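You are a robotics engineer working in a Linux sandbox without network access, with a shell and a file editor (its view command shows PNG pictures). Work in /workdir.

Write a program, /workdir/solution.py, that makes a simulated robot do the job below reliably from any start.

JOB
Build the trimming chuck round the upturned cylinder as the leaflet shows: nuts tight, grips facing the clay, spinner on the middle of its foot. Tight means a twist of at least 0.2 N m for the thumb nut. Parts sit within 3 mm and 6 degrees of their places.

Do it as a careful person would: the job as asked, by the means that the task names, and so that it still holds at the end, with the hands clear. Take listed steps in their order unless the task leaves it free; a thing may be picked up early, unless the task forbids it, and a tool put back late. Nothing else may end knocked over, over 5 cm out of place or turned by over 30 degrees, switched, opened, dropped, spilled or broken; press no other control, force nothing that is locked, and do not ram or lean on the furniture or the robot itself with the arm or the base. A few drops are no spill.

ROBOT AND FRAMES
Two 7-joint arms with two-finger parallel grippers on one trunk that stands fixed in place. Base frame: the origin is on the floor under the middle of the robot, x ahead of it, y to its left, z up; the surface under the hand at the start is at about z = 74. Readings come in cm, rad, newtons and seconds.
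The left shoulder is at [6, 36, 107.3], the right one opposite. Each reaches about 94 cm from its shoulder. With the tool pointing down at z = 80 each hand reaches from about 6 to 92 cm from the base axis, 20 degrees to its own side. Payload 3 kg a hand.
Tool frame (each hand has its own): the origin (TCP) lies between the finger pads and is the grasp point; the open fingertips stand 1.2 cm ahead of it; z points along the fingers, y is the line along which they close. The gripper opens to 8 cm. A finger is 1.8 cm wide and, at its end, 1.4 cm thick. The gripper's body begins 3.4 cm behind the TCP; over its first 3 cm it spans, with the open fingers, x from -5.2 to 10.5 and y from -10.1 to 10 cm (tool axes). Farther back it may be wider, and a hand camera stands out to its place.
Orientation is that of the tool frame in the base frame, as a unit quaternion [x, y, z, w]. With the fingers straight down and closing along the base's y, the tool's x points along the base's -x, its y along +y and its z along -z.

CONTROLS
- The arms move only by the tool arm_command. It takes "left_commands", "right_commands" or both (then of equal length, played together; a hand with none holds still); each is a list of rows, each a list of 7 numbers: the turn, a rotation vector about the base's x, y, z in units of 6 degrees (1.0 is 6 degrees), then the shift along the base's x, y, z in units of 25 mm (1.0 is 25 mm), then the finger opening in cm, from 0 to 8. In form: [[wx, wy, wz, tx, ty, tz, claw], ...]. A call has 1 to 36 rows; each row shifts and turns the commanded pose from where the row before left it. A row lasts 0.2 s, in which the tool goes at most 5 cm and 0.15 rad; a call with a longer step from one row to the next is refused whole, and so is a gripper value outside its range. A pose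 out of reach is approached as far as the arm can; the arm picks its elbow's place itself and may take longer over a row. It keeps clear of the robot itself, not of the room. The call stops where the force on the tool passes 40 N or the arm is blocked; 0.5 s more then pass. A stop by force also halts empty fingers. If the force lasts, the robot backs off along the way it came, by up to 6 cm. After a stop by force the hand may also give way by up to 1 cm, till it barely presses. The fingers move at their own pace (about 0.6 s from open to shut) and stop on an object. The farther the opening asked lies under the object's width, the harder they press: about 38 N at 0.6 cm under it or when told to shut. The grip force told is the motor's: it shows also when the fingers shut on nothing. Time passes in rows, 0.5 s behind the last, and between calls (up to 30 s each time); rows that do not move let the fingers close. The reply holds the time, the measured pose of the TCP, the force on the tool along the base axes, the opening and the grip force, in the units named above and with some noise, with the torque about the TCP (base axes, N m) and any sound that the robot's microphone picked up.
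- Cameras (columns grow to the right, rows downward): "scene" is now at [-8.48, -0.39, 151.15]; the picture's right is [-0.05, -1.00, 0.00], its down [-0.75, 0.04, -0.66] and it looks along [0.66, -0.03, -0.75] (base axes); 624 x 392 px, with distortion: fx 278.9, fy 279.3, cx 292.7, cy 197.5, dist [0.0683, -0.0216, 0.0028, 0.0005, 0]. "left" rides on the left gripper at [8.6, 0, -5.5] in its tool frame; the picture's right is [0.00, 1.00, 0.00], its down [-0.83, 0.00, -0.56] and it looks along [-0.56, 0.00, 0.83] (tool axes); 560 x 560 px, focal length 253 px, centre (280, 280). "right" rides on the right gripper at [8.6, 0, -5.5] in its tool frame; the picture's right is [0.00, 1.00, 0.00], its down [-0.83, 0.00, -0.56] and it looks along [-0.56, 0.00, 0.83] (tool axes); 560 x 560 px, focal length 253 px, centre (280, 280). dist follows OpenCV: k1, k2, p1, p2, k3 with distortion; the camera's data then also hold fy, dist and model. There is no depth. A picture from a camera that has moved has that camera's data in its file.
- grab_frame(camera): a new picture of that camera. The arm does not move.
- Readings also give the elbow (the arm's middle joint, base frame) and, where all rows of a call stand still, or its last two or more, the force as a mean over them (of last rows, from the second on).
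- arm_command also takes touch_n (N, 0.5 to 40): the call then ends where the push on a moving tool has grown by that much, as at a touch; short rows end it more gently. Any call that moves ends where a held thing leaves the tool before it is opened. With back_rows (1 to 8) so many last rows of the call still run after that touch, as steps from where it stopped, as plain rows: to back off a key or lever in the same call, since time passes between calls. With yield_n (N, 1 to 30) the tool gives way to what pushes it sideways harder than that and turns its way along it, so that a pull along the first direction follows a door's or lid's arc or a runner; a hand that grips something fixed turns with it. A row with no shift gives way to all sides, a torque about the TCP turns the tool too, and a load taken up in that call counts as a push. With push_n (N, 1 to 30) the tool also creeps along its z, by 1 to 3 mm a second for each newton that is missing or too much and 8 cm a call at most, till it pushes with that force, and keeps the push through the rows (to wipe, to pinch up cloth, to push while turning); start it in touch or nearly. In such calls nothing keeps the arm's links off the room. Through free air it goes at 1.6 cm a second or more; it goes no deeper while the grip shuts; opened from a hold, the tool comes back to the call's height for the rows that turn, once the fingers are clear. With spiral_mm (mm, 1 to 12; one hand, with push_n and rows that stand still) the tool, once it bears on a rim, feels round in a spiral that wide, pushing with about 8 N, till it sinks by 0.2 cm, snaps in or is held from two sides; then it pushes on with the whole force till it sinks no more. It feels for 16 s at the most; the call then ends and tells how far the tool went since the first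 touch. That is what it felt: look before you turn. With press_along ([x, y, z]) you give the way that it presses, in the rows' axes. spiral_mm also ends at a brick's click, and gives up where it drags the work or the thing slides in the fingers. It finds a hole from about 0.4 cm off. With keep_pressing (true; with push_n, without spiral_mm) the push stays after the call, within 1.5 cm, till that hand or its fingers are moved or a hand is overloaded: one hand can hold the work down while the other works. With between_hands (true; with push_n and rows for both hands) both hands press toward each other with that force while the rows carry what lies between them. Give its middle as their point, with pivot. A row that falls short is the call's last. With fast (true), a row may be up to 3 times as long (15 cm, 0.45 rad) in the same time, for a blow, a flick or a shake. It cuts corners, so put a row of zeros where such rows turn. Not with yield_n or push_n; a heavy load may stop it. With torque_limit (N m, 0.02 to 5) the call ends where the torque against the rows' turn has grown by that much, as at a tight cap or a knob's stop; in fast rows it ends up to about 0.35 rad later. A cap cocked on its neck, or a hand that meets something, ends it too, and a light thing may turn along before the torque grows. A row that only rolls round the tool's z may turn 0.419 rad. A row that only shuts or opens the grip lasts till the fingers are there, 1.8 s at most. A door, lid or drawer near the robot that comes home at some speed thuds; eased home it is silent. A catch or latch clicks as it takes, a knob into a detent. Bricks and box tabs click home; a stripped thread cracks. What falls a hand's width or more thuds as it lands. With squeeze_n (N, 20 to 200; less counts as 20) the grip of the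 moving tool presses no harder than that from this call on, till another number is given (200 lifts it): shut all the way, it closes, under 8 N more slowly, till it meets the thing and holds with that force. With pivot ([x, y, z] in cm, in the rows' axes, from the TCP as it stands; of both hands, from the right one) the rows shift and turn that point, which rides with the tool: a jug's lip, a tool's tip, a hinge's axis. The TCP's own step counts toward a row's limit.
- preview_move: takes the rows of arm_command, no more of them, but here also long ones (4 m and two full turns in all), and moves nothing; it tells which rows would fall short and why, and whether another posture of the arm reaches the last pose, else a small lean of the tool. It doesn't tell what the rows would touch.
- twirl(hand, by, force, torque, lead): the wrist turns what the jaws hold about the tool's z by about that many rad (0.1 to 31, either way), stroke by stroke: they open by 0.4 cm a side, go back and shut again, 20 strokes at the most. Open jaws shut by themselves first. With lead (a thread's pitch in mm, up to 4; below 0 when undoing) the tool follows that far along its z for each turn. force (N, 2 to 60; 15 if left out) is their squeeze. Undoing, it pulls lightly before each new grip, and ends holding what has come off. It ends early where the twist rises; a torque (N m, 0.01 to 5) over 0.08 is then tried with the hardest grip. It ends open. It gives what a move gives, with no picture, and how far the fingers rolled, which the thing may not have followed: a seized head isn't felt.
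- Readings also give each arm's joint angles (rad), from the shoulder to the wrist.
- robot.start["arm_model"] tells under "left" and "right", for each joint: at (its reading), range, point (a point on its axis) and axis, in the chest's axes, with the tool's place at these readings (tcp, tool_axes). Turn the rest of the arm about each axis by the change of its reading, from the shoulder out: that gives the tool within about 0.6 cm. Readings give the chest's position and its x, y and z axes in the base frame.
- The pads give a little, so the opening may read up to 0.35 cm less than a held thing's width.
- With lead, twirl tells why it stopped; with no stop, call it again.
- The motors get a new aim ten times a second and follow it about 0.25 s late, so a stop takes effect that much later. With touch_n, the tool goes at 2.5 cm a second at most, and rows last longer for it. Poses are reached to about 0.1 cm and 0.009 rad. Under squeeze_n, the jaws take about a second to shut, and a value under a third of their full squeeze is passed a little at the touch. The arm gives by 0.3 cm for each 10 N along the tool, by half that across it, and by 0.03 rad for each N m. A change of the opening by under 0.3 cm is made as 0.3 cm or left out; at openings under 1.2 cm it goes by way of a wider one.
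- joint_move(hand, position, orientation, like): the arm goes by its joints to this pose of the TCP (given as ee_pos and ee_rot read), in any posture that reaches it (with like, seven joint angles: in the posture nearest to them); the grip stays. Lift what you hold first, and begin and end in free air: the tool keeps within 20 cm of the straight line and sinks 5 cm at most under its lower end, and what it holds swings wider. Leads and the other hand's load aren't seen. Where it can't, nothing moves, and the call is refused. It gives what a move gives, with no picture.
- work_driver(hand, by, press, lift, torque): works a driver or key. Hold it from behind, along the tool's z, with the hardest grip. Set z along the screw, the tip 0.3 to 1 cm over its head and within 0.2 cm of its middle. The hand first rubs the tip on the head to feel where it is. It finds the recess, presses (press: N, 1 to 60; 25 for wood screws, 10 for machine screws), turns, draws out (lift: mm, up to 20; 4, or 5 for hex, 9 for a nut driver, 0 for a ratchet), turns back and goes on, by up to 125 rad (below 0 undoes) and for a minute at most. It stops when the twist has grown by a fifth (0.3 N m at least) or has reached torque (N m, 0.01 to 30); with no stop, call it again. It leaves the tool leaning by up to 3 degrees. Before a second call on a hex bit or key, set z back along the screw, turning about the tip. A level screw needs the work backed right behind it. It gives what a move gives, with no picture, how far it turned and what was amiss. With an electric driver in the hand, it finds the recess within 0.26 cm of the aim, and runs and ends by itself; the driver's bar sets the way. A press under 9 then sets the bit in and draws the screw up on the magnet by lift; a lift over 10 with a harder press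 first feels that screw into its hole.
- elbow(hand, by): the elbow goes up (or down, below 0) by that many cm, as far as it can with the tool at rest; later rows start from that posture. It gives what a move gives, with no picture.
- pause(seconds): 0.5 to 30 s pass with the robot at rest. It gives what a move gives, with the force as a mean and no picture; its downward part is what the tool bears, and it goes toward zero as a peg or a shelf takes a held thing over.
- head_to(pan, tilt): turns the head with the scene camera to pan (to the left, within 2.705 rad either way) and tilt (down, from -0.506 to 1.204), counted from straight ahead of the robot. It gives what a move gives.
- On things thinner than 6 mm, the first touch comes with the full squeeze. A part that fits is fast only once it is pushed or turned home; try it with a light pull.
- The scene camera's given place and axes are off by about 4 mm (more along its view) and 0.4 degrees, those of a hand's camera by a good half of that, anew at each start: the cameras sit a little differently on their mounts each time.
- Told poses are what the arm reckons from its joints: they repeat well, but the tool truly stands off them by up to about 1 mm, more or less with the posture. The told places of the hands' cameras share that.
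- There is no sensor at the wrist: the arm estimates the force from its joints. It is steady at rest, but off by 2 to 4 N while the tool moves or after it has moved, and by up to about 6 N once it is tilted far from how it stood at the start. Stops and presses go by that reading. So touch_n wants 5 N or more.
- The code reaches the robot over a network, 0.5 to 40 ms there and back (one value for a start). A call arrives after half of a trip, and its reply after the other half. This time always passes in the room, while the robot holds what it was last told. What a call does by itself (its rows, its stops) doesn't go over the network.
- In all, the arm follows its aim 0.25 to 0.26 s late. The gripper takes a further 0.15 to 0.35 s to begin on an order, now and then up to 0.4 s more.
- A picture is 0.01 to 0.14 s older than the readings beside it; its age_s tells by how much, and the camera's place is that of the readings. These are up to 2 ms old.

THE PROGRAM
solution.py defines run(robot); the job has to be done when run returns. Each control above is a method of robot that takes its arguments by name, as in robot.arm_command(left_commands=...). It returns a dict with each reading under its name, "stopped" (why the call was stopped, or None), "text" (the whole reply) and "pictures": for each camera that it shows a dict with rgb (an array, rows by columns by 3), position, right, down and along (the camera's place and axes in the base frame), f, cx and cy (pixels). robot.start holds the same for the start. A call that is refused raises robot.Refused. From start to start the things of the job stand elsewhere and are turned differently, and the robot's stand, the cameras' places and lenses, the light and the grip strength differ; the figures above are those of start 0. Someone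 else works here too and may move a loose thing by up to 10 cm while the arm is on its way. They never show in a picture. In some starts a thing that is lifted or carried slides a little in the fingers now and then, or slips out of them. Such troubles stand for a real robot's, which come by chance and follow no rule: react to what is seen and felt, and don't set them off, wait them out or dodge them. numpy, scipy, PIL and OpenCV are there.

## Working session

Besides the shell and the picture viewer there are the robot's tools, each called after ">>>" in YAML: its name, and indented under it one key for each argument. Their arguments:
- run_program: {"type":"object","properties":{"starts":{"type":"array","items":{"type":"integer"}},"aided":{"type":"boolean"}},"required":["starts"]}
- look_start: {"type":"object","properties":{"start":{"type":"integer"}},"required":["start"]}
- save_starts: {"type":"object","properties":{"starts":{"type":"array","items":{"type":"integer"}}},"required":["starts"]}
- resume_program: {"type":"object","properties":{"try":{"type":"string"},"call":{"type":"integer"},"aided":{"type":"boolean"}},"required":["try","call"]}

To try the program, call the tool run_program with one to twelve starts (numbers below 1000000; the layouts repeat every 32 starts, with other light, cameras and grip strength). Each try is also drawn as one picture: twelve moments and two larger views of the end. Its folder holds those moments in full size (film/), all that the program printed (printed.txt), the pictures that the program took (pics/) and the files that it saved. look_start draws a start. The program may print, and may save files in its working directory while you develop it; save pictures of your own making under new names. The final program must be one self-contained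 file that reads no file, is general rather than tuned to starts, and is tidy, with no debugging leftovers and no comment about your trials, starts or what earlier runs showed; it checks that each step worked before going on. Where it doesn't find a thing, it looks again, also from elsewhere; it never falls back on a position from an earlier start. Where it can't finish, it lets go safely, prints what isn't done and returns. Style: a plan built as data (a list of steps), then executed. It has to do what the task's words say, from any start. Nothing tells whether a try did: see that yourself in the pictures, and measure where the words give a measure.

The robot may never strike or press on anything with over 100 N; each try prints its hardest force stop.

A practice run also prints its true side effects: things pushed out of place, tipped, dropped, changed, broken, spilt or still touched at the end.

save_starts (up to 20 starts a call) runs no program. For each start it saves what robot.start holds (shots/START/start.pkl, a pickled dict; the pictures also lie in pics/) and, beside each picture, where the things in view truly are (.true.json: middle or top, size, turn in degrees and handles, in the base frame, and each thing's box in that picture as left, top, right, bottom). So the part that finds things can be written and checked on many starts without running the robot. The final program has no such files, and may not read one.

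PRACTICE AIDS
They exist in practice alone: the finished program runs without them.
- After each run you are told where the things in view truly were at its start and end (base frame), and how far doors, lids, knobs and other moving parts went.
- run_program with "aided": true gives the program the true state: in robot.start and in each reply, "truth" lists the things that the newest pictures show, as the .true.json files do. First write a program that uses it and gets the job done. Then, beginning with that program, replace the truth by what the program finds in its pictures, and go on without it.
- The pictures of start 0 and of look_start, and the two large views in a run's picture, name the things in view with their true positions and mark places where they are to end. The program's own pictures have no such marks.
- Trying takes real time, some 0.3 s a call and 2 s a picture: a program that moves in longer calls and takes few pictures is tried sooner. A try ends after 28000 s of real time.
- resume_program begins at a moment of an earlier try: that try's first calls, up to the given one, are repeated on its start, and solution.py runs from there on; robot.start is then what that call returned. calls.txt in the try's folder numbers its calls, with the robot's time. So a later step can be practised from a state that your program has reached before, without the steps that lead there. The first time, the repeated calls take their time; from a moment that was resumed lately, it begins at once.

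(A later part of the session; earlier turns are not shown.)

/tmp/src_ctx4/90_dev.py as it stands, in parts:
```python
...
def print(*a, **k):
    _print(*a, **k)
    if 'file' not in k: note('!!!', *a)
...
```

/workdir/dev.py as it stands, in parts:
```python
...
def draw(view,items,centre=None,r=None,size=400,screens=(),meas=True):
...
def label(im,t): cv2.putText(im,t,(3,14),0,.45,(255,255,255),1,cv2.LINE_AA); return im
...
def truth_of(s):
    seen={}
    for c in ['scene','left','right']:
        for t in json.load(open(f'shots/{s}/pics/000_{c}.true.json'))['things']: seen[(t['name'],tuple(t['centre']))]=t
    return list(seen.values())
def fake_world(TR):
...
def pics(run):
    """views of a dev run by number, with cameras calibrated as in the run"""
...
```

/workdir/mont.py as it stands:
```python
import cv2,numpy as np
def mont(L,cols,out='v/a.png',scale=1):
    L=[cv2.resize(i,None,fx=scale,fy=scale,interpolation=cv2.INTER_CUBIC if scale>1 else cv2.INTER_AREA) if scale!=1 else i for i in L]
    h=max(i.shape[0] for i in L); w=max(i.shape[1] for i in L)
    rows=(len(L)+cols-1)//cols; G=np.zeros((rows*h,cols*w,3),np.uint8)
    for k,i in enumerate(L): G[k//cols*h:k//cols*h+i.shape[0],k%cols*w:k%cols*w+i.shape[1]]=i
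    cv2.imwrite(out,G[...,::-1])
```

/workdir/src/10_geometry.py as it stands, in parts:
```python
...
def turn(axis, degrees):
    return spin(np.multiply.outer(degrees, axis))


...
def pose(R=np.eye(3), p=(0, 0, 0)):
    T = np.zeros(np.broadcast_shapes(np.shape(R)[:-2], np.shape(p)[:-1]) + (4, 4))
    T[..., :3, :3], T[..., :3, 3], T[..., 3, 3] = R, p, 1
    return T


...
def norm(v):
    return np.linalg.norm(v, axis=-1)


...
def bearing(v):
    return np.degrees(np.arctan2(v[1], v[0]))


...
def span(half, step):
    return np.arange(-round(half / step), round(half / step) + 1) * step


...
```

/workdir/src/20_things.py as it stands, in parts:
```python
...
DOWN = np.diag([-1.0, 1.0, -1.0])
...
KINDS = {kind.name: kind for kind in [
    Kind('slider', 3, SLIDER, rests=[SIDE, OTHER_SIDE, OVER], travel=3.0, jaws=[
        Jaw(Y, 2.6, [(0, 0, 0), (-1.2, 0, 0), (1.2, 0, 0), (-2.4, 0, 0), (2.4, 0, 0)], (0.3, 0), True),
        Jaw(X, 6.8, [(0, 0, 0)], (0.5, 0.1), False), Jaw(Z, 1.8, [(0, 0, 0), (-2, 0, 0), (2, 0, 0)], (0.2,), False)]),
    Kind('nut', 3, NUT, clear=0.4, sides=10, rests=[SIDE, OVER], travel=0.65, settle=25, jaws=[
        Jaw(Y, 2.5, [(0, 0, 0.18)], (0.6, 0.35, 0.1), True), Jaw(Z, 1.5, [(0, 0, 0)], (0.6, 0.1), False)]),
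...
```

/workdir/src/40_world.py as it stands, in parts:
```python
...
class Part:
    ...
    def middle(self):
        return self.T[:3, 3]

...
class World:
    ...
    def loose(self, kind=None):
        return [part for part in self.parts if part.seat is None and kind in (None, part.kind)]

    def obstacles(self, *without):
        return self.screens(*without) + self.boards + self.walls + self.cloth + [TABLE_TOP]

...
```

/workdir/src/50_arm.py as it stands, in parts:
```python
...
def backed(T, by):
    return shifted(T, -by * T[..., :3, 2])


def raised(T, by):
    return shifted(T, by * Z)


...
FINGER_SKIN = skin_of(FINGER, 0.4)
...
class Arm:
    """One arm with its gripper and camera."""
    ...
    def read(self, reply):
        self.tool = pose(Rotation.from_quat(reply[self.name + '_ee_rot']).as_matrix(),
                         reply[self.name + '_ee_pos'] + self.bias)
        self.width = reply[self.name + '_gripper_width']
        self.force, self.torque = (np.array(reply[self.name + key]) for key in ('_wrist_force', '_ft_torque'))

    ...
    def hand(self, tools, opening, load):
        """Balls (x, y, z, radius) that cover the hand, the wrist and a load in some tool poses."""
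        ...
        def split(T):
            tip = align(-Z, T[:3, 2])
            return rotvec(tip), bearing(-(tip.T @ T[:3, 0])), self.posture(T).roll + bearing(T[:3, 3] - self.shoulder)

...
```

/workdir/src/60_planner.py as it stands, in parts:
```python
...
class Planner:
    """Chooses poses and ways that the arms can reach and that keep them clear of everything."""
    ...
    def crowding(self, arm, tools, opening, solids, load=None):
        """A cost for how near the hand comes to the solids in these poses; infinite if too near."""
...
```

```bash
cd /workdir && cat src/80_job.py src/90_dev.py build.sh
```

```text
# ------------------------------------------------------------------------------- the work

SURVEY = {'left': [(46, 22, 102), (72, 22, 100), (72, 45, 100), (48, 48, 102)],
          'right': [(46, -5, 102), (70, -8, 100), (72, -35, 100), (46, -35, 102)]}
HELD = (0.5, 0.05, 0.5, 1, 10, 1)
SEATED = (0.3, 0.3, 0.05, 1, 1, 10)
SLID = (0.002, 0.002, 0.5, 0.01, 0.01, 0.01)


class Job:
    """Carries out the steps of the plan, checking each and recovering from mishaps."""

    def __init__(self, robot):
        self.robot, self.world = robot, World()
        self.arms = [Arm(robot, 'right'), Arm(robot, 'left')]
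        self.planner = Planner(self.world, self.arms)
        self.lost, self.blocked = None, 0
        self.rest()

    def rest(self):
        reply = self.robot.pause(seconds=0.5)
        for arm in self.arms:
            arm.read(reply)

    def travel(self, arm, goal):
        """Take an arm to a pose, with the other arm out of its way."""
        for other in self.arms:
            if other is not arm:
                self.park(other)
        arm.follow(self.planner.route(arm, goal))

    def park(self, arm):
        if not close(arm.tool, arm.parking, 2, 10):
            arm.follow(self.planner.route(arm, arm.parking))

    def look_at(self, point, distance, without=(), avoid=(), arms=None):
        """Take a picture of a point from a free place.  Returns the arm and its view."""
        cost, tool, arm = min(((*self.planner.lookout(arm, point, distance, without, avoid), arm)
                               for arm in arms or self.arms), key=first)
        if tool is None:
            raise Trouble('there is no place to look from')
        arm.opening = 8
        self.travel(arm, tool)
        return arm, arm.look()

    # ---- finding things

    def survey(self):
        """Look over the table, calibrate both cameras on the plate, and find all parts."""
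        world, views = self.world, []
        for arm in self.arms:
            arm.go(arm.parking, 4)
        for arm in self.arms:
            for point in SURVEY[arm.name]:
                arm.go(pose(DOWN, point), 4)
                views.append(arm.look())
            arm.go(arm.parking, 4)
        world.find_fixtures(views)
        room = min(wall.distance(self.arms[0].parking[:3, 3]) for wall in world.walls)
        self.arms[0].parking = shifted(self.arms[0].parking, -np.clip(room - 20, 0, 13) * Y)
        for arm in self.arms:
            near = []
            for _ in range(4):
                near.append(self.look_at(world.plate[:3, 3], 14, avoid=[view.tool for view in near], arms=[arm])[1])
            world.set_plate(calibrate(arm.camera, fit(PLATE, world.plate, near, world.clutter(), LEVEL), near))
            views += near
            note('mount', arm.name, arm.camera.mount[:3, 3], rotvec(arm.camera.mount[:3, :3]), T=world.plate)
        world.parts = [Part(KINDS['rod'], slot) for slot in world.slots]
        for name in ('cylinder', 'slider', 'grip', 'cushion', 'nut', 'spinner'):
            world.search(KINDS[name], views)
        note('survey', len(world.parts))

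    def seek(self, kind, near):
        """Look for the missing parts of a kind: around a point first, then all over the table."""
        middle, views = self.world.plate[:3, 3], []
        everywhere = lattice((44, 66, 88), middle[1] + span(48, 16), [TABLE])
        around = near * [1, 1, 0] + circle(10, TABLE, 4, phase=45)
        for points in ([near], around, *np.array_split(everywhere[np.argsort(norm(everywhere - near))], 3)):
            for point in points:
                point = point * [1, 1, 0] + (self.world.ground(point[None])[0] + 1) * Z
                if min(solid.distance(point) for solid in self.world.walls + self.world.furniture[-1:]) > 1:
                    with contextlib.suppress(Trouble):
                        views.append(self.look_at(point, 20, avoid=[view.tool for view in views[-1:]])[1])
            if views and not self.world.search(kind, views):
                return
        if not self.world.loose(kind):
            raise Hopeless(f'no {kind.name} can be found')

    def find_plate_again(self):
        views, middle = [], self.world.plate[:3, 3]
        for _ in range(2):
            views.append(self.look_at(middle, 22, avoid=[view.tool for view in views])[1])
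        self.world.find_plate(middle, views)

    def check_on(self, part, views):
        """Measure a loose part anew; if it is gone, look for it and start the step afresh."""
        if not self.world.follow(part, views):
            self.world.parts.remove(part)
            self.lost = part
            raise Trouble(f'the {part.kind.name} is not where it was')

    # ---- handling parts

    def take(self, part, choose):
        """Look at a part, grasp it as choose() says, and lift it.  Returns the move."""
        arm, view = self.look_at(part.middle, 9, [part])
        views = {arm: [view]}
        self.check_on(part, [view])
        for _ in range(4):
            move = choose()
            if move is None:
                raise Trouble(f'the {part.kind.name} cannot be taken')
            arm, before = move.arm, part.T
            note('move', part.kind.name, arm.name, move.final, round(move.cost, 1), 'lean', round(lean(move.pick)),
                 move.final and round(lean(move.place)), 'open', move.opening)
            arm.opening = max(move.opening, 6)
            self.travel(arm, backed(move.pick, 5))
            views.setdefault(arm, []).append(arm.look())
            self.check_on(part, views[arm][-2:])
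            if close(before, part.T, 0.25, 4):
                break
        pick = part.T @ inverse(before) @ move.pick
        self.planner.shunned.append(pick)
        arm.opening = move.opening
        arm.go(backed(pick, 4))
        arm.settle(backed(pick, 4))
        if arm.feel(pick, 8, 0.5):
            raise Trouble(f'the fingers met something by the {part.kind.name}')
        arm.settle(pick)
        arm.set_fingers(0, squeeze_n=part.kind.squeeze)
        note('gripped', round(arm.width, 2), arm.force)
        if not -0.6 < arm.width - move.width < 0.35:
            raise Trouble(f'the fingers did not close on the {part.kind.name} as they should')
        self.planner.shunned.pop()
        self.world.parts.remove(part)
        self.lost, arm.load, arm.load_width = part, Part(part.kind, move.held), arm.width
        self.record_load(arm, arm.look())
        arm.go(raised(arm.tool, 4.5), 1)
        return move

    def record_load(self, arm, view):
        """Note how a part looks that has just been grasped and is known to lie as planned, or nearly."""
        load, screens = arm.load, self.world.screens()
        planned = view.tool @ load.T
        seen = fit(load.kind.shape, planned, [view], screens, HELD, view.tool[:3, :3])
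        good, fair = (match(load.kind.shape, T, [view], screens) or -1 for T in (seen, planned))
        note('record', round(good, 2), round(fair, 2), (seen - planned)[:3, 3] @ view.tool[:3, :3], rotvec(seen[:3, :3] @ planned[:3, :3].T) @ view.tool[:3, :3], T=planned)
        if good > load.kind.clear:
            load.seen = inverse(view.tool) @ seen
            load.T = shifted(load.T, (load.seen - load.T)[1, 3] * Y)
            if good > max(fair + 0.2, 0.6) and not close(seen, planned, 0.7, 4):
                load.T = load.seen

    def measure_load(self, arm, view):
        """Follow the load if it has slid or turned in the fingers since it was last seen."""
        load, axes = arm.load, view.tool[:3, :3]
        shape, before = load.kind.shape, view.tool @ load.seen
        guesses = [before] + [fit(shape, before, [view], (), sigma, axes) for sigma in (SLID, HELD)]
        goods = np.array([match(shape, T, [view]) or -1 for T in guesses])
        seen = inverse(view.tool) @ guesses[(goods - [0, 0.08, 0.25]).argmax()]
        note('load', goods, (seen - load.seen)[:3, 3], rotvec(seen[:3, :3] @ load.seen[:3, :3].T), T=view.tool @ seen @ inverse(load.seen) @ load.T)
        if goods.max() < load.kind.clear - 0.2:
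            raise Trouble(f'the {load.kind.name} sits badly in the fingers')
        load.T, load.seen = seen @ inverse(load.seen) @ load.T, seen

    def let_go(self, arm, rise):
        """Open the fingers a little and leave upward.  Returns the part, loose where it was let go."""
        part = Part(arm.load.kind, arm.tool @ arm.load.T)
        self.world.parts.append(part)
        arm.load = self.lost = None
        arm.set_fingers(arm.width + 0.9)
        arm.go(raised(arm.tool, rise), 1)
        return part

    def set_down(self, arm):
        """Put the load on a free spot of the table."""
        kind = arm.load.kind
        self.planner.detours += 1
        place = self.planner.setting_down(arm, arm.load, arm.load.T, arm.width)[1]
        if place is None:
            raise Hopeless(f'there is no place to put the {kind.name} down')
        note('set down', round(lean(place)), place[:3, 3])
        self.travel(arm, raised(place, 4))
        arm.settle(raised(place, 4))
        arm.feel(raised(place, -0.1), 6, 0.3)
        part = self.let_go(arm, 5)
        R = align(kind.lying(part.T)[1], Z) @ part.T[:3, :3]
        part.T = pose(R, [*part.T[:2, 3], TABLE + kind.height(R)])

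    def insert(self, arm, move, seat):
        """Bring the load over its seat, measure both, and lower it by touch till it is home."""
        kind, world = arm.load.kind, self.world
        seat = seat @ kind.turns[apart(world.plate @ seat @ kind.turns, move.place @ move.held)[1].argmin()]
        aside = 0.4 * (kind.shape is GRIP) * (world.plate @ seat)[:3, 0]
        self.travel(arm, shifted(move.place, (kind.travel + 3) * Z + aside))
        for attempt in range(3):
            view = arm.look()
            self.measure_load(arm, view)
            world.refit_plate([view], world.clutter() + kind.shape.at(view.tool @ arm.load.T))
            place = self.aim(kind, seat, [view], kind.shape.at(view.tool @ arm.load.T)) @ inverse(arm.load.T)
            if self.planner.placing(arm, arm.load, arm.load.T, raised(place, kind.gap + 0.3), arm.width) == np.inf:
                raise Trouble(f'the {kind.name} has shifted too far in the fingers')
            above = raised(place, kind.travel + 0.4)
            if aside.any():
                arm.go(shifted(above, aside), 0.7)
            arm.go(above, 0.7)
            arm.settle(above)
            end = raised(place, kind.gap or -0.25)
            arm.feel(end, 6)
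            note('touch', round(arm.tool[2, 3] - place[2, 3], 2), arm.force, (arm.tool - place)[:2, 3])
            if kind.push > 6:
                arm.feel(raised(place, -1), kind.push, 0.1)
                note('push', round(arm.tool[2, 3] - place[2, 3], 2), arm.force)
            if attempt and arm.tool[2, 3] - place[2, 3] > kind.gap + kind.short < kind.travel:
                arm.play([arm.tool], push_n=max(kind.push, 8), spiral_mm=1 + attempt, press_along=[0, 0, -1])
                arm.feel(shifted(arm.tool, (end - arm.tool)[2, 3] * Z), 6)
                note('spiral', round(arm.tool[2, 3] - place[2, 3], 2), arm.force, (arm.tool - place)[:2, 3])
            if arm.tool[2, 3] - place[2, 3] < kind.gap + kind.short:
                arm.play([raised(arm.tool, 0.025 * max(abs(arm.force[2]) - 3, 0))])
                return
            arm.go(raised(place, kind.travel + 3), 1)
        raise Trouble(f'the {kind.name} does not go in')

    def aim(self, kind, seat, views, screens):
        """Where a part has to go; the spinner follows the cylinder as the views show it."""
        goal = self.world.plate @ seat
        if kind.shape is SPINNER:
            cylinder = next(part for part in self.world.parts if part.kind.shape is CYLINDER)
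            T = fit(CYLINDER, cylinder.T, views, screens + self.world.screens(cylinder), SEATED, slack=0.3)
            note('cylinder', (T - cylinder.T)[:3, 3], T=T)
            goal[:2, 3] = T[:2, 3]
        return goal

    def is_home(self, part, seat, views):
        """Whether the views show a part on its seat.  If so, it counts as mounted."""
        kind, screens = part.kind, self.world.screens(part)
        self.world.refit_plate(views, self.world.clutter())
        goal = kind.twin(self.aim(kind, seat, views, []), part.T)
        T = fit(kind.shape, goal, views, screens, SEATED, slack=0.3)
        good = match(kind.shape, T, views, screens) or -1
        note('home', kind.name, round(good, 2), (T - goal)[:3, 3], rotvec(T[:3, :3] @ goal[:3, :3].T), T=T)
        home = good > kind.clear - 0.05 and close(T, goal, 0.22, 4 if len(kind.turns) < 10 else 20)
        part.T, part.seat = T, inverse(self.world.plate) @ T if home else None
        return home

    def clear_way(self, works, keep, near):
        """Move aside a loose part that stands in the way of something; failing that, allow brushing the cloth."""
        for part in sorted(self.world.loose(), key=lambda part: min(norm(part.middle - point) for point in near))[:7]:
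            if part not in keep:
                self.world.parts.remove(part)
                helps = works()
                self.world.parts.append(part)
                if helps and self.planner.staging(part):
                    return self.put_aside(part)
        self.world.cloth, self.blocked = [], self.blocked + 1
        raise (Trouble if self.blocked < 4 else Hopeless)('the way is blocked')

    def put_aside(self, part):
        self.set_down(self.take(part, lambda: self.planner.staging(part)).arm)

    # ---- the steps

    def mount(self, kind, seat):
        """One attempt to put a part of a kind on its seat.  Returns whether it is there."""
        world, planner = self.world, self.planner
        if not world.loose(kind):
            self.seek(kind, world.plate[:3, 3])
        strays = [part for part in world.loose() if norm((part.T - world.plate)[:2, 3]) < PLATE_RADIUS]
        for part in strays:
            if part.kind is not kind:
                return self.put_aside(part)
        parts = strays or world.loose(kind)
        move = planner.next_move(parts, seat)
        if move is None:
            for part in parts:
                self.check_on(part, [self.look_at(part.middle, 9, [part])[1]])
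            move = planner.next_move(parts, seat)
        if move is None:
            return self.clear_way(lambda: planner.next_move(parts, seat), parts, [part.middle for part in parts])
        part = move.part
        if not move.final and planner.detours > 1 and part.upright and part.middle[0] < 55 and not self.blocked:
            return self.clear_way(lambda: planner.mounting(part, seat), [part], [world.plate[:3, 3], part.middle])
        move = self.take(part, lambda: planner.next_move([part], seat))
        if not move.final:
            return self.set_down(move.arm)
        self.insert(move.arm, move, seat)
        part = self.let_go(move.arm, kind.travel + 3 + 2 * (kind.shape is CYLINDER))
        move.arm.set_fingers(6)
        views = [move.arm.look()]
        if not self.is_home(part, seat, views):
            views.append(self.look_at(part.middle, 9, [part], [views[0].tool], [move.arm])[1])
            if not self.is_home(part, seat, views):
                self.check_on(part, views)
        return part.seat is not None

    def gauge(self, arm, nut, seat):
        """Measure how high a nut stands on its stud and how it is turned."""
        world, view = self.world, arm.look()
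        world.refit_plate([view], world.clutter())
        heights = (world.plate @ seat)[:3, 3] + np.outer(np.arange(0, 0.8, 0.1), Z)
        good, T = best_fit(NUT, [(R, heights) for R in nut.kind.orientations[0]], [view], world.screens(nut),
                           (0.02, 0.02, 0.5, 0.5, 0.5, 15), 0.2, 3)
        note('gauge', round(good, 2), (T - world.plate @ seat)[:3, 3], T=T)
        if good < nut.kind.clear:
            raise Trouble('the nut is not seen on its stud')
        nut.T = nut.kind.twin(pose(turn(Z, bearing(T[:, 0])), T[:3, 3]), nut.T)
        nut.seat = inverse(world.plate) @ nut.T

    def turn_nut(self, nut, seat, degrees):
        """Turn a nut with the hardest grip, stroke by stroke.  Returns how far it lagged, up to whole flats."""
        def seated():
            return self.world.plate @ pose(nut.seat[:3, :3], seat[:3, 3])

        def turned(by):
            return seated() @ pose(turn(Z, -by), -NUT_PITCH * by / 360 * Z) @ hold

        if not self.planner.strokes(seated(), degrees):
            self.clear_way(lambda: self.planner.strokes(seated(), degrees), [], [nut.middle])
            raise Trouble('something stood in the way of the nut')
        _, arm, hold, sweep = self.planner.strokes(seated(), degrees)
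        note('strokes', arm.name, round(lean(turned(0))), sweep)
        arm.opening = 6
        self.travel(arm, raised(turned(0), 4))
        self.gauge(arm, nut, seat)
        arm.opening = NUT_OPENING
        arm.go(raised(turned(0), 2))
        arm.settle(raised(turned(0), 2))
        if arm.feel(turned(0), 8, 0.5):
            raise Trouble('the fingers met something by the nut')
        arm.settle(turned(0))
        count = int(np.ceil(degrees / sweep))
        arc = [turned(by) for by in np.linspace(0, degrees / count, int(degrees / count / 8) + 2)]
        for stroke in range(count):
            if stroke:
                arm.follow(arc[-2::-1])
            arm.set_fingers(0, squeeze_n=200)
            if not 2 < arm.width < 2.8:
                raise Trouble('the fingers missed the nut')
            arm.follow(arc[1:])
            note('stroke', stroke, arm.width, arm.torque, arm.force)
            arm.set_fingers(NUT_OPENING)
        arm.go(raised(arm.tool, 4), 1)
        arm.set_fingers(6)
        before = nut.seat
        self.gauge(arm, nut, seat)
        return (bearing(nut.seat[:, 0]) - bearing(before[:, 0]) + degrees) % 36

    def tighten(self, kind, seat):
        """One attempt to screw a nut down.  Returns whether it is tight.

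        The hardest grip slips over the nut's corners at about 0.4 N m, so a nut that is down and
        stays behind in a last short stroke is tight.
        """
        nut = next((part for part in self.world.parts if part.seat is not None and close(part.seat, seat, 1, 181)), None)
        if nut is None:
            self.mount(kind, raised(seat, NUT_TRAVEL))
            return False
        self.turn_nut(nut, seat, 360 * (max((nut.seat - seat)[2, 3], 0) / NUT_PITCH + 0.5))
        slack = (nut.seat - seat)[2, 3]
        if slack > NUT_TRAVEL - 0.1:
            nut.seat = None
            raise Trouble('the nut has not caught the thread')
        if slack > 0.12:
            return False
        lag = self.turn_nut(nut, seat, 24)
        note('lag', round(lag))
        return 12 < lag < 30

    def recover(self, trouble):
        """Get the hands free and the picture of the table right again after a mishap."""
        self.rest()
        for arm in self.arms:
            if arm.load and arm.width < arm.load_width - 0.5:
                self.lost.T, arm.load = arm.tool @ arm.load.T, None
            if not arm.load and arm.opening == 0:
                arm.set_fingers(arm.width + 1)
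            if arm.tool[2, 3] < 90:
                arm.play(arm.glide(arm.tool, raised(backed(arm.tool, 1), 5), 1))
            if arm.load:
                self.set_down(arm)
        if isinstance(trouble, Moved):
            self.find_plate_again()
        if self.lost:
            self.seek(self.lost.kind, self.lost.middle)
            self.lost = None

    def carry_out(self, step):
        """Attempt a step till it is done."""
        action, trouble = getattr(self, step.action), None
        self.planner.shunned, self.planner.detours, self.blocked = [], 0, 0
        for _ in range(14):
            try:
                if trouble:
                    self.recover(trouble)
                trouble = None
                if action(KINDS[step.kind], step.seat):
                    return
            except (Trouble, self.robot.Refused) as error:
                print(f'{step.action} {step.kind}: {error}')
                trouble = error
        raise Hopeless('too many attempts')

    def withdraw(self):
        """Let go of anything held and park both hands."""
        for _ in range(3):
            with contextlib.suppress(Trouble, Hopeless, self.robot.Refused):
                self.lost = None
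                if any(arm.load or arm.opening == 0 for arm in self.arms):
                    self.recover(None)
                for arm in self.arms:
                    self.park(arm)
                return


def run(robot):
    job, steps = Job(robot), list(PLAN)
    try:
        job.survey()
        while steps:
            job.carry_out(steps[0])
            steps.pop(0)
    except (Trouble, Hopeless) as error:
        print(f'Stopped: {error}.  Not done: ' + ', '.join(f'{step.action} {step.kind}' for step in steps))
    job.withdraw()

# ---- development only
import pickle, time, traceback, sys
np.set_printoptions(precision=2, suppress=True, linewidth=200)
_LOG = open('log.txt', 'w'); _STATE = {'truth': [], 't': 0, 'calls': 0, 'pics': 0, 't0': time.time()}
def note(*words, T=None):
    extra = ''
    if T is not None and _STATE['truth']:
        t = min(_STATE['truth'], key=lambda t: norm(T[:3, 3] - t['centre']))
        extra = f"| true {t['name'].split()[-1]} err {T[:3, 3] - t['centre']} yaw {bearing(T[:, 0]):.0f}/{t['yaw']} tilt {angle(T[:3, 2], Z):.0f}/{t['tilt']}"
    elif T is not None:
        extra = f"| at {T[:3, 3]} yaw {bearing(T[:, 0]):.0f} tilt {angle(T[:3, 2], Z):.0f}"
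    print(f"[{_STATE['t']:.0f}s c{_STATE['calls']} p{_STATE['pics']}]", *[np.round(w, 2) if isinstance(w, float) else w for w in words], extra, file=_LOG, flush=True)
class _Spy:
    def __init__(self, robot): self._r = robot; self.Refused = robot.Refused; self.start = robot.start
    def __getattr__(self, name):
        def call(**kw):
            _STATE['calls'] += 1
            r = getattr(self._r, name)(**kw)
            _STATE['t'] = r.get('t', _STATE['t'])
            if name == 'grab_frame':
                _STATE['pics'] += 1; _STATE['truth'] = r.get('truth') or []
                h = kw['camera']; pickle.dump(dict(n=_STATE['pics'], cam=h, pic=r['pictures'][h], truth=r.get('truth'), width=_STATE.get(h)), _PICS); _PICS.flush()
            for h in ('left', 'right'):
                if h + '_gripper_width' in r: _STATE[h] = r[h + '_gripper_width']
                if h + '_elbow' in r: _STATE['elbow'] = min(_STATE.get('elbow', 0), r[h + '_elbow'][1])
            for k in r:
                if 'sound' in k or 'heard' in k: note('SOUND', k, r[k])
            if r.get('stopped') and 'as much as was asked' not in r['stopped']: note('STOP', r['stopped'])
            return r
        return call
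_PICS = open('pics.pkl', 'wb')
_run, _carry, _print = run, Job.carry_out, print
def _carry_out(self, step):
    note('=====', step.action, step.kind, round(bearing(step.seat[:, 0])))
    pickle.dump(dict(world=self.world, mounts=[(a.camera, a.bias) for a in self.arms]), open(f"state{_STATE['calls']}.pkl", 'wb')) if False else None
    _carry(self, step)
Job.carry_out = _carry_out
def print(*a, **k):
    _print(*a, **k)
    if 'file' not in k: note('!!!', *a)
def run(robot):
    try: _run(_Spy(robot))
    except Exception: print(traceback.format_exc()[-1200:])
    print(f"t {_STATE['t']:.0f} calls {_STATE['calls']} pics {_STATE['pics']} real {time.time() - _STATE['t0']:.0f} cpu {time.process_time():.0f} elbow {_STATE['elbow']}")
#!/bin/bash
# ./build.sh [limit]  -> development build
cd /workdir; for f in src/[0-9]*.py; do cat $f; echo; done > solution.py
[ -n "$1" ] && echo "PLAN = $1" >> solution.py
python3 -m py_compile solution.py && wc -l solution.py
```

```bash
cd /workdir && cat dev.py lg.sh ed.py t15.py; ls runs | tail -30
```

```text
import glob,pickle,json,time,sys,os
for f in sorted(glob.glob('/workdir/src/[0-8]*.py')): exec(compile(open(f).read(),f,'exec'))
from mont import mont
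def note(*a,**k): pass
np.set_printoptions(precision=2,suppress=True,linewidth=200)
def load(path):
    L=pickle.load(open(path,'rb')); cams={'left':Camera(),'right':Camera()}
    for l in L: l['view']=View(l['pic'],cams[l['cam']],l['read'][l['cam']+'_gripper_width'])
    return L,cams
def truth(L): return list({(t['name'],tuple(t['centre'])):t for l in L for t in l['truth']}.values())
def draw(view,items,centre=None,r=None,size=400,screens=(),meas=True):
    if centre is None: c=np.array([279.5,279.5]); r=280
    else:
        c,z=view.project(np.array(centre)); r=r*view.f/z
    k=size/(2*r); M=np.array([[k,0,size/2-k*c[0]],[0,k,size/2-k*c[1]]])
    im=cv2.warpAffine(view.rgb,M,(size,size),flags=cv2.INTER_CUBIC).clip(0,255).astype(np.uint8)
    for shape,T in items:
        e=trace(shape,T,view,screens)
        if len(e.points)==0: continue
        for p,o,s in zip(e.pixels,e.outline,e.sort):
            q=(M[:,:2]@p+M[:,2])*16; cv2.circle(im,(int(q[0]),int(q[1])),14,(0,255,0) if o else (255,0,255) if s>1 else (0,255,255),-1,cv2.LINE_AA,4)
    return im
def label(im,t): cv2.putText(im,t,(3,14),0,.45,(255,255,255),1,cv2.LINE_AA); return im
SH=dict(slider=SLIDER,nut=NUT,rod=ROD,grip=GRIP,spinner=SPINNER,cushion=CUSHION,cyl=CYLINDER)
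def kind_of(n): return ([k for k in SH if k in n]+[None])[0]
def calibrated(f):
    L,cams=load(f); t=[t for t in truth(L) if 'plate' in t['name']][0]; P={}
    for h in cams:
        V=[l['view'] for l in L if l['cam']==h and l['tag'] in('plate','stud')]
        if V: P[h]=calibrate(cams[h],pose(turn(Z,t['yaw']+90),t['centre'][:2]+[TABLE+PLATE_HEIGHT]),V)
    return L,cams,P
def truth_of(s):
    seen={}
    for c in ['scene','left','right']:
        for t in json.load(open(f'shots/{s}/pics/000_{c}.true.json'))['things']: seen[(t['name'],tuple(t['centre']))]=t
    return list(seen.values())
def fake_world(TR):
    w=World(); pl=[t for t in TR if 'plate' in t['name']][0]
    TR=list(TR)
    if sum('rod' in t['name'] for t in TR)<3:
        b=max([t for t in TR if 'board' in t['name']],key=lambda t:t['centre'][1]); r=[t for t in TR if 'rod' in t['name']][0]; TR.remove(r); B=pose(turn(Z,wrap(r['yaw'],90)),b['centre'][:2]+[74.9])
        TR+=[dict(r,centre=list((B@q)[:3,3])) for q in ROD_SLOTS]
    rods=sorted([np.array(t['centre']) for t in TR if 'rod' in t['name']],key=lambda p:p[1])
    yaw=bearing(rods[2]-rods[0])-90; B=pose(turn(Z,yaw),rods[1])@pose(p=(-10,0,-3))
    lx=min((66,71),key=lambda v:abs(v-B[0,3])); ly=B[1,3]-26.5
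    w.boards=BOARD.at(B)+BOARD.at(pose(p=(lx,ly-26.5,74.9))); w.furniture=[s.at(B) for s in [RACK]+PEGS]+LEAFLET.at(pose(p=(lx+25.5,ly,74)))
    w.walls=[box((lx+34.5,300),(-300,300),(0,300),berth=(1,3)),box((-100,300),(-300,ly-70),(0,300),berth=(1,4))]
    w.cloth=[Solid(circle(10,73,12)+[lx-1,ly+56,0],circle(7,79,12)+[lx-1,ly+56,0],berth=(-1.2,1))]
    w.set_plate(pose(turn(Z,pl['yaw']+90),pl['centre'][:2]+[TABLE+PLATE_HEIGHT]))
    for t in TR:
        k=[KINDS[n] for n in KINDS if n in t['name'] and 'board' not in t['name']]
        if not k: continue
        k=k[0]; c=np.array(t['centre']); R=turn(Z,t['yaw']+(18 if k.name=='nut' else 0))
        if t['tilt']>60: R=R@turn(X,90)
        elif t['tilt']:
            a=circle(k.shape.radius,0,48); h=w.ground(c+a); e=unit(np.cross((h-h.mean())@a,Z)); R=turn(e,t['tilt'])@R
        w.parts.append(Part(k,pose(R,c)))
    return w
def pics(run):
    """views of a dev run by number, with cameras calibrated as in the run"""
    L={}; cams={'left':Camera(),'right':Camera()}
    with open(f'runs/{run}/pics.pkl','rb') as f:
        while True:
            try: d=pickle.load(f)
            except EOFError: break
            L[d['n']]=d
    for l in open(f'runs/{run}/log.txt'):
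        w=l.replace('[',' ').replace(']',' ').split()
        if len(w)>10 and w[3]=='mount' and w[4] in cams: v=np.array(w[5:11],float); cams[w[4]].mount=pose(spin(v[3:]),v[:3])
    for n in range(1,9): View(L[n]['pic'],cams[L[n]['cam']],8)
    def view(n): 
        v=View(L[n]['pic'],cams[L[n]['cam']],L[n]['width']); v.truth=L[n]['truth']; return v
    view.count=len(L)
    return view
#!/bin/bash
# lg.sh run pattern_from [n]
grep -v ' stroke ' runs/$1/log.txt | sed 's/; the commanded pose is now the measured one//; s/| true //; s/  */ /g; s/\[ /[/g' | awk -v p="$2" -v n=${3:-40} 'index($0,p){f=1} f&&c++<n' | cut -c1-170
def sub(f,a,b,c=1):
    f='/workdir/src/'+f if not f.startswith('/') else f
    s=open(f).read(); assert a in s,(f,a); assert c==0 or s.count(a)==1,(f,a,s.count(a)); open(f,'w').write(s.replace(a,b))
exec(open('dev.py').read())
def simulate(w,tag):
    arms=[Arm(None,'left'),Arm(None,'right')]
    for a in arms: a.tool=a.parking; a.width=8
    arms[1].parking=shifted(arms[1].parking,-np.clip(min(q.distance(arms[1].parking[:3,3]) for q in w.walls)-20,0,13)*Y)
    pl=Planner(w,arms); out=[]; t00=time.time()
    def goto(a,T):
        try: n=len(pl.route(a,T))
        except Trouble: out.append('NOROUTE')
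        a.tool=T
    for st in PLAN:
        kind=KINDS[st.kind]; t0=time.time()
        if st.action=='tighten':
            r=pl.strokes(raised(last.T,-.6),2300)
            out.append('NOSTROKE' if r is None else f"~{r[1].name[0]}{lean(r[2]):.0f}/{r[3]}"); last.seat=st.seat; w.set_plate(w.plate); continue
        for n in range(4):
            loose=[p for p in w.parts if p.kind is kind and p.seat is None]
            pl.detours=n; m=pl.next_move(loose,st.seat)
            if m is None: out.append(f'FAIL {kind.name} {[p.T[:3,3] for p in loose]}'); p=loose[0]; p.seat=st.seat; w.set_plate(w.plate); last=p; break
            a,p=m.arm,m.part
            c,lk=pl.lookout(a,p.T[:3,3],9,(p,))
            if lk is None: out.append('NOLOOK')
            else: goto(a,lk)
            a.opening=a.width=m.opening
            goto(a,backed(m.pick,5)); a.tool=raised(m.pick,4)
            place=m.place if m.final else pl.setting_down(a,p,m.held,m.width)[1]
            w.parts.remove(p); a.load=Part(kind,m.held); a.width=m.width
            goto(a,raised(place,kind.travel+3)); a.load=None; w.parts.append(p)
            out.append(f"{kind.name[:3] if m.final else 'STAGE'}.{a.name[0]}{lean(m.pick):.0f}>{lean(place):.0f}({m.cost:.0f})"+(f'[{time.time()-t0:.0f}s]' if time.time()-t0>10 else ''))
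            p.T=place@m.held
            if m.final: p.seat=inverse(w.plate)@raised(p.T,-kind.gap); w.set_plate(w.plate); last=p; break
            R=align(kind.lying(p.T)[1],Z)@p.T[:3,:3]; p.T=pose(R,[*p.T[:2,3],74+kind.height(R)])
        else: out.append('LOOP'); p.seat=st.seat; w.set_plate(w.plate); last=p
    print(tag,f'{time.time()-t00:.0f}s',' '.join(out),flush=True)
if __name__=='__main__':
    for s in [int(a) for a in sys.argv[1:]]: simulate(fake_world(truth_of(s)),s)
008_start2
009_start2
010_start2
011_start2
012_start0
012_start1
012_start3
012_start4
012_start5
012_start7
013_start15
013_start6
014_start15
014_start6
015_start6
016_start6
017_start6
018_start10
018_start13
018_start2
018_start3
018_start4
018_start6
018_start7
018_start9
019_start10
020_start13
020_start3
020_start7
020_start9
```

```bash
cd /workdir && ./lg.sh 020_start13 '===== mount grip' 60; cat runs/020_start13/printed.txt | tail; python3 -c "
import json
exec(open('dev.py').read())
for t in truth_of(13): print(t['name'],t['centre'],t['yaw'],t['tilt'])
"
```

```text
[477s c319 p74] ===== mount grip 0 
[484s c322 p75] follow grip 1.04 0.22 0.11 grip err [-0.04 0.03 0.04] yaw -123/-123.0 tilt 0/0
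[484s c322 p75] move grip right True 2.5 lean 8 8 open 4.2 
[488s c324 p76] follow grip 0.83 0.21 0.65 grip err [0.06 0.02 -0.15] yaw -124/-123.0 tilt 1/0
[499s c331 p76] gripped 2.24 [-1.6 0. 1.4] 
[499s c332 p77] record 0.57 0.4 [0.18 -0.03 -0.16] [-0.48 -0.52 0.32] grip err [0.16 0.13 -0.17] yaw -124/-124.0 tilt 1/0
[505s c335 p78] load [0.49 0.5 0.58] [0. 0. 0.] [-0. -0. 0.] grip err [0.03 0.13 -0.13] yaw -7/-7.0 tilt 0/1
[505s c335 p78] plate 1.03 0.17 0.1 
[512s c340 p78] touch 1.13 [-1.2 0.1 0.3] [0.02 0.07] 
[516s c341 p78] push -0.07 [-2.2 -0.3 1.7] 
[521s c346 p79] plate 0.78 0.04 0.04 
[521s c346 p79] home grip 0.89 [0.07 -0.06 -0.01] [-0.04 -0.86 -0.72] grip err [0.1 0.03 -0.05] yaw -7/-7.0 tilt 1/1
[521s c346 p79] ===== mount grip 120 
[524s c348 p80] follow grip 1.03 0.13 1.13 grip err [0.12 -0.02 -0.02] yaw 121/121.0 tilt 0/0
[524s c348 p80] move grip right True 1.5 lean 0 0 open 4.2 
[526s c350 p81] follow grip 1.05 0.01 0.27 grip err [0.1 -0.02 -0.02] yaw 121/121.0 tilt 0/0
[536s c357 p81] gripped 2.24 [-1.3 -1.2 -0.2] 
[536s c358 p82] record 1.13 0.34 [-0.42 0.02 0.23] [0.1 -1.99 0.21] grip err [0.19 -0.09 -0.02] yaw 121/121.0 tilt 0/0
[542s c361 p83] load [1.11 1.14 1.15] [0. 0. 0.] [0. 0. -0.] grip err [0.13 -0.15 0.01] yaw 114/114.0 tilt 0/0
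[542s c361 p83] plate 0.71 0.17 0.11 
[549s c366 p83] touch 1.29 [-0.9 -1.2 1.7] [-0.03 0.02] 
[554s c367 p83] push 0.01 [-3. -1.8 15.7] 
[560s c372 p84] plate 0.65 0.07 0.03 
[560s c372 p84] home grip 0.56 [0. 0.02 0.01] [0.06 0.04 -0.5 ] grip err [0.06 -0. -0.04] yaw 113/114.0 tilt 0/1
[560s c372 p84] ===== mount grip -120 
[564s c374 p85] follow grip 1.1 0.16 0.08 grip err [0.17 -0.03 -0.02] yaw 104/105.0 tilt 0/0
[564s c374 p85] !!! mount grip: the way is blocked 
[570s c378 p86] follow grip 1.14 0.12 0.05 grip err [0.05 -0.07 -0.02] yaw 104/105.0 tilt 0/0
[570s c378 p86] !!! mount grip: the way is blocked 
[576s c382 p87] follow grip 1.14 0.04 0.07 grip err [0.04 -0.03 -0.02] yaw 104/105.0 tilt 0/0
[576s c382 p87] !!! mount grip: the way is blocked 
[582s c386 p88] follow grip 1.12 0.04 0.2 grip err [0.02 -0.07 -0.02] yaw 104/105.0 tilt 0/0
[582s c386 p88] !!! Stopped: the way is blocked. Not done: mount grip, mount spinner 
[587s c387 p88] !!! t 587 calls 387 pics 88 real 806 cpu 56 elbow -45.1 
mount grip: the way is blocked
mount grip: the way is blocked
mount grip: the way is blocked
Stopped: the way is blocked.  Not done: mount grip, mount spinner
t 587 calls 387 pics 88 real 806 cpu 56 elbow -45.1
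chuck plate [66.0, 13.4, 76.6] -97.0 0
chuck slider [48.8, 44.8, 74.9] -97.0 0
chuck rod [76.0, 46.0, 77.9] -90.0 0
rubber grip [88.6, -12.6, 75.0] 105.0 0
chuck slider [66.0, 39.5, 75.8] 0.0 0
chuck rod [76.0, 39.5, 77.9] -90.0 0
rubber grip [58.1, -21.5, 75.9] -123.0 0
chuck slider [71.6, 54.7, 74.9] -117.0 0
chuck rod [76.0, 33.0, 77.9] -90.0 0
rubber grip [71.5, -31.5, 75.0] 121.0 0
rim cushion [70.2, -6.4, 75.4] -52.0 0
leather-hard cylinder [39.6, -10.2, 78.2] -75.0 0
trimming spinner [66.5, -18.5, 75.6] -90.0 0
thumb nut [58.9, 37.7, 75.6] -28.0 0
thumb nut [61.3, 55.7, 74.7] -136.0 0
thumb nut [52.9, 29.7, 75.6] -161.0 0
```

```bash
cd /workdir && cat > x1.py <<'E'
exec(open('dev.py').read())
V=pics('020_start13')
ims=[label(draw(V(n),[],size=560),str(n)) for n in (85,86)]
mont(ims,2)
w=fake_world(truth_of(13))
print([ (s.corners.min(0),s.corners.max(0)) for s in w.furniture[-1:]])
E
rm -f v/a.png; python3 x1.py; cat mont.py
```

```text
[(array([81.8, -7. , 74. ]), array([101.2,  33. , 100.6]))]
import cv2,numpy as np
def mont(L,cols,out='v/a.png',scale=1):
    L=[cv2.resize(i,None,fx=scale,fy=scale,interpolation=cv2.INTER_CUBIC if scale>1 else cv2.INTER_AREA) if scale!=1 else i for i in L]
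    h=max(i.shape[0] for i in L); w=max(i.shape[1] for i in L)
    rows=(len(L)+cols-1)//cols; G=np.zeros((rows*h,cols*w,3),np.uint8)
    for k,i in enumerate(L): G[k//cols*h:k//cols*h+i.shape[0],k%cols*w:k%cols*w+i.shape[1]]=i
    cv2.imwrite(out,G[...,::-1])
```

View /workdir/v/a.png

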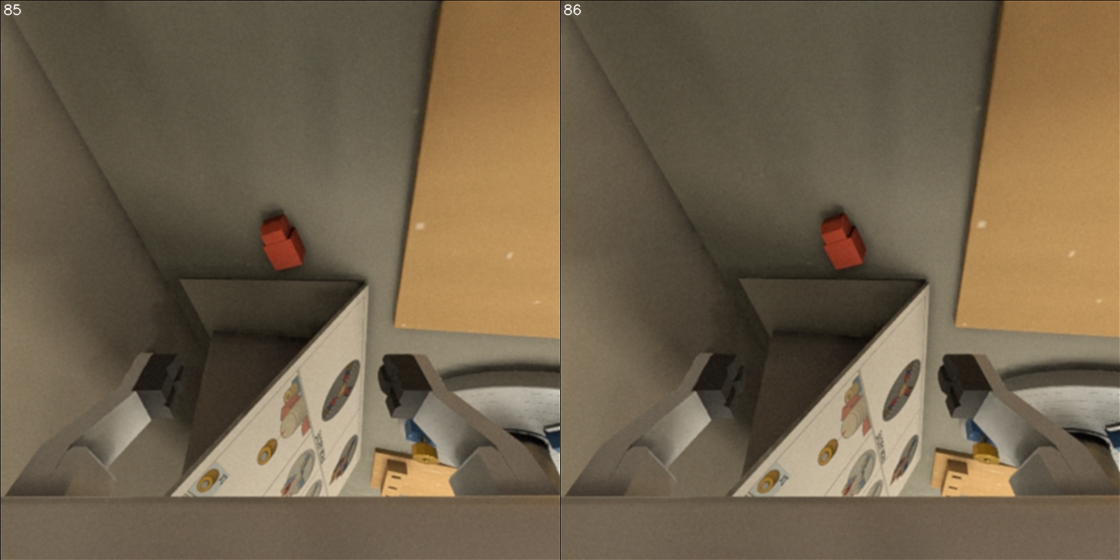

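```bash
cd /workdir && cat > x2.py <<'E'
exec(open('dev.py').read())
for s,name in ((13,'grip'),(14,'nut')):
    w=fake_world(truth_of(s))
    arms=[Arm(None,'left'),Arm(None,'right')]
    for a in arms: a.tool=a.parking; a.width=8
    pl=Planner(w,arms)
    p=max(w.loose(KINDS[name]),key=lambda p:p.middle[0]); print(s,p.middle,bearing(p.T[:,0]),[ (q.corners.min(0),q.corners.max(0)) for q in w.furniture[-1:]], w.walls[0].corners.min(0))
    a=arms[0] if p.middle[1]>10 else arms[1]
    solids=w.obstacles(p)
    for yaw in range(0,360,15):
        out=[]
        for roll in (-20,-15,-10,-5,0,5,10,15,20):
            ok=[]
            for pitch in span(56,8):
                R=turn(Z,yaw-90)@turn(X,roll)@DOWN@turn(Y,pitch)
                T=pose(R,p.middle); op=3.3
                low=(a.hand([T],op,None)[1:1+2*len(FINGER_SKIN),2]).min()
                T=raised(T,74.12-low)
                if pl.crowding(a,[T,backed(T,2),backed(T,5),raised(T,2)],op,solids)<np.inf: ok.append(int(pitch))
            if ok: out.append(f'r{roll}:{min(ok)}..{max(ok)}')
        if out: print('  close axis',yaw,*out)
E
python3 x2.py
```

```text
13 [ 88.6 -12.6  75. ] 105.00000000000001 [(array([81.8, -7. , 74. ]), array([101.2,  33. , 100.6]))] [ 100.5 -300.     0. ]
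  close axis 135 r5:-32..-32
  close axis 150 r-20:-24..-24 r-15:-32..-24 r-10:-32..-24 r-5:-32..-32
  close axis 165 r-20:-24..-16 r-15:-32..-24
  close axis 180 r-20:-24..-8
  close axis 330 r0:48..48 r5:48..48 r10:48..48
  close axis 345 r10:48..48
14 [93.8 40.1 74.7] 145.0 [(array([86.8 , -7.78, 74.  ]), array([106.2 ,  32.22, 100.6 ]))] [ 105.5 -300.     0. ]
```

```bash
cd /workdir && python3 - <<'E'
exec(open('dev.py').read())
for t in truth_of(14): print(t['name'],t['centre'],t['yaw'],t['tilt'])
import cv2
ims=[cv2.imread(f'shots/14/pics/000_{c}.png')[...,::-1] for c in ('scene','left')]
ims[0]=cv2.resize(ims[0][:250,120:470],None,fx=2.5,fy=2.5,interpolation=cv2.INTER_CUBIC)
mont(ims,2)
for s in range(16):
    T=truth_of(s)
    print(s,[(t['name'].split()[-1],t['centre'][:2],round(min(np.linalg.norm(np.array(t['centre'])-[6,y,107.3]) for y in (36,-36)),1)) for t in T if t['centre'][0]>84 and 'rod' not in t['name']])
E
```

```text
chuck plate [70.5, 13.0, 76.6] -90.0 0
chuck slider [74.6, 51.6, 75.4] 134.0 9
chuck rod [81.3, 45.3, 77.9] -89.0 0
rubber grip [64.7, -1.8, 75.7] -144.0 28
chuck slider [71.4, 38.7, 75.8] 1.0 0
chuck rod [81.4, 38.8, 77.9] -89.0 0
rubber grip [61.9, -15.5, 75.9] -84.0 0
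chuck slider [54.6, 19.9, 74.9] 112.0 0
chuck rod [81.4, 32.3, 77.9] -89.0 0
rubber grip [80.0, -29.1, 75.0] -22.0 0
rim cushion [55.5, -15.5, 75.1] -171.0 14
leather-hard cylinder [82.8, -19.6, 79.1] -89.0 0
trimming spinner [70.5, -18.5, 75.6] -94.0 0
thumb nut [54.1, 49.2, 74.7] 1.0 0
thumb nut [93.8, 40.1, 74.7] 127.0 0
thumb nut [58.9, 43.1, 75.6] -128.0 0
0 [('cushion', [84.4, -32.0], np.float64(84.7))]
1 [('slider', [91.2, 38.5], np.float64(91.2))]
2 [('slider', [89.8, 34.2], np.float64(89.9))]
3 []
4 [('cylinder', [86.7, -18.2], np.float64(88.1)), ('nut', [88.5, 45.1], np.float64(89.2))]
5 [('nut', [85.9, 37.2], np.float64(86.3))]
6 []
7 [('nut', [92.6, 42.3], np.float64(92.7))]
8 []
9 [('grip', [86.6, -14.8], np.float64(89.3)), ('slider', [85.4, 45.3], np.float64(86.1))]
10 []
11 []
12 [('slider', [84.8, 48.3], np.float64(86.1))]
13 [('grip', [88.6, -12.6], np.float64(91.7))]
14 [('nut', [93.8, 40.1], np.float64(93.7))]
15 [('slider', [93.5, 39.5], np.float64(93.4)), ('grip', [89.3, -23.6], np.float64(90.2))]
```

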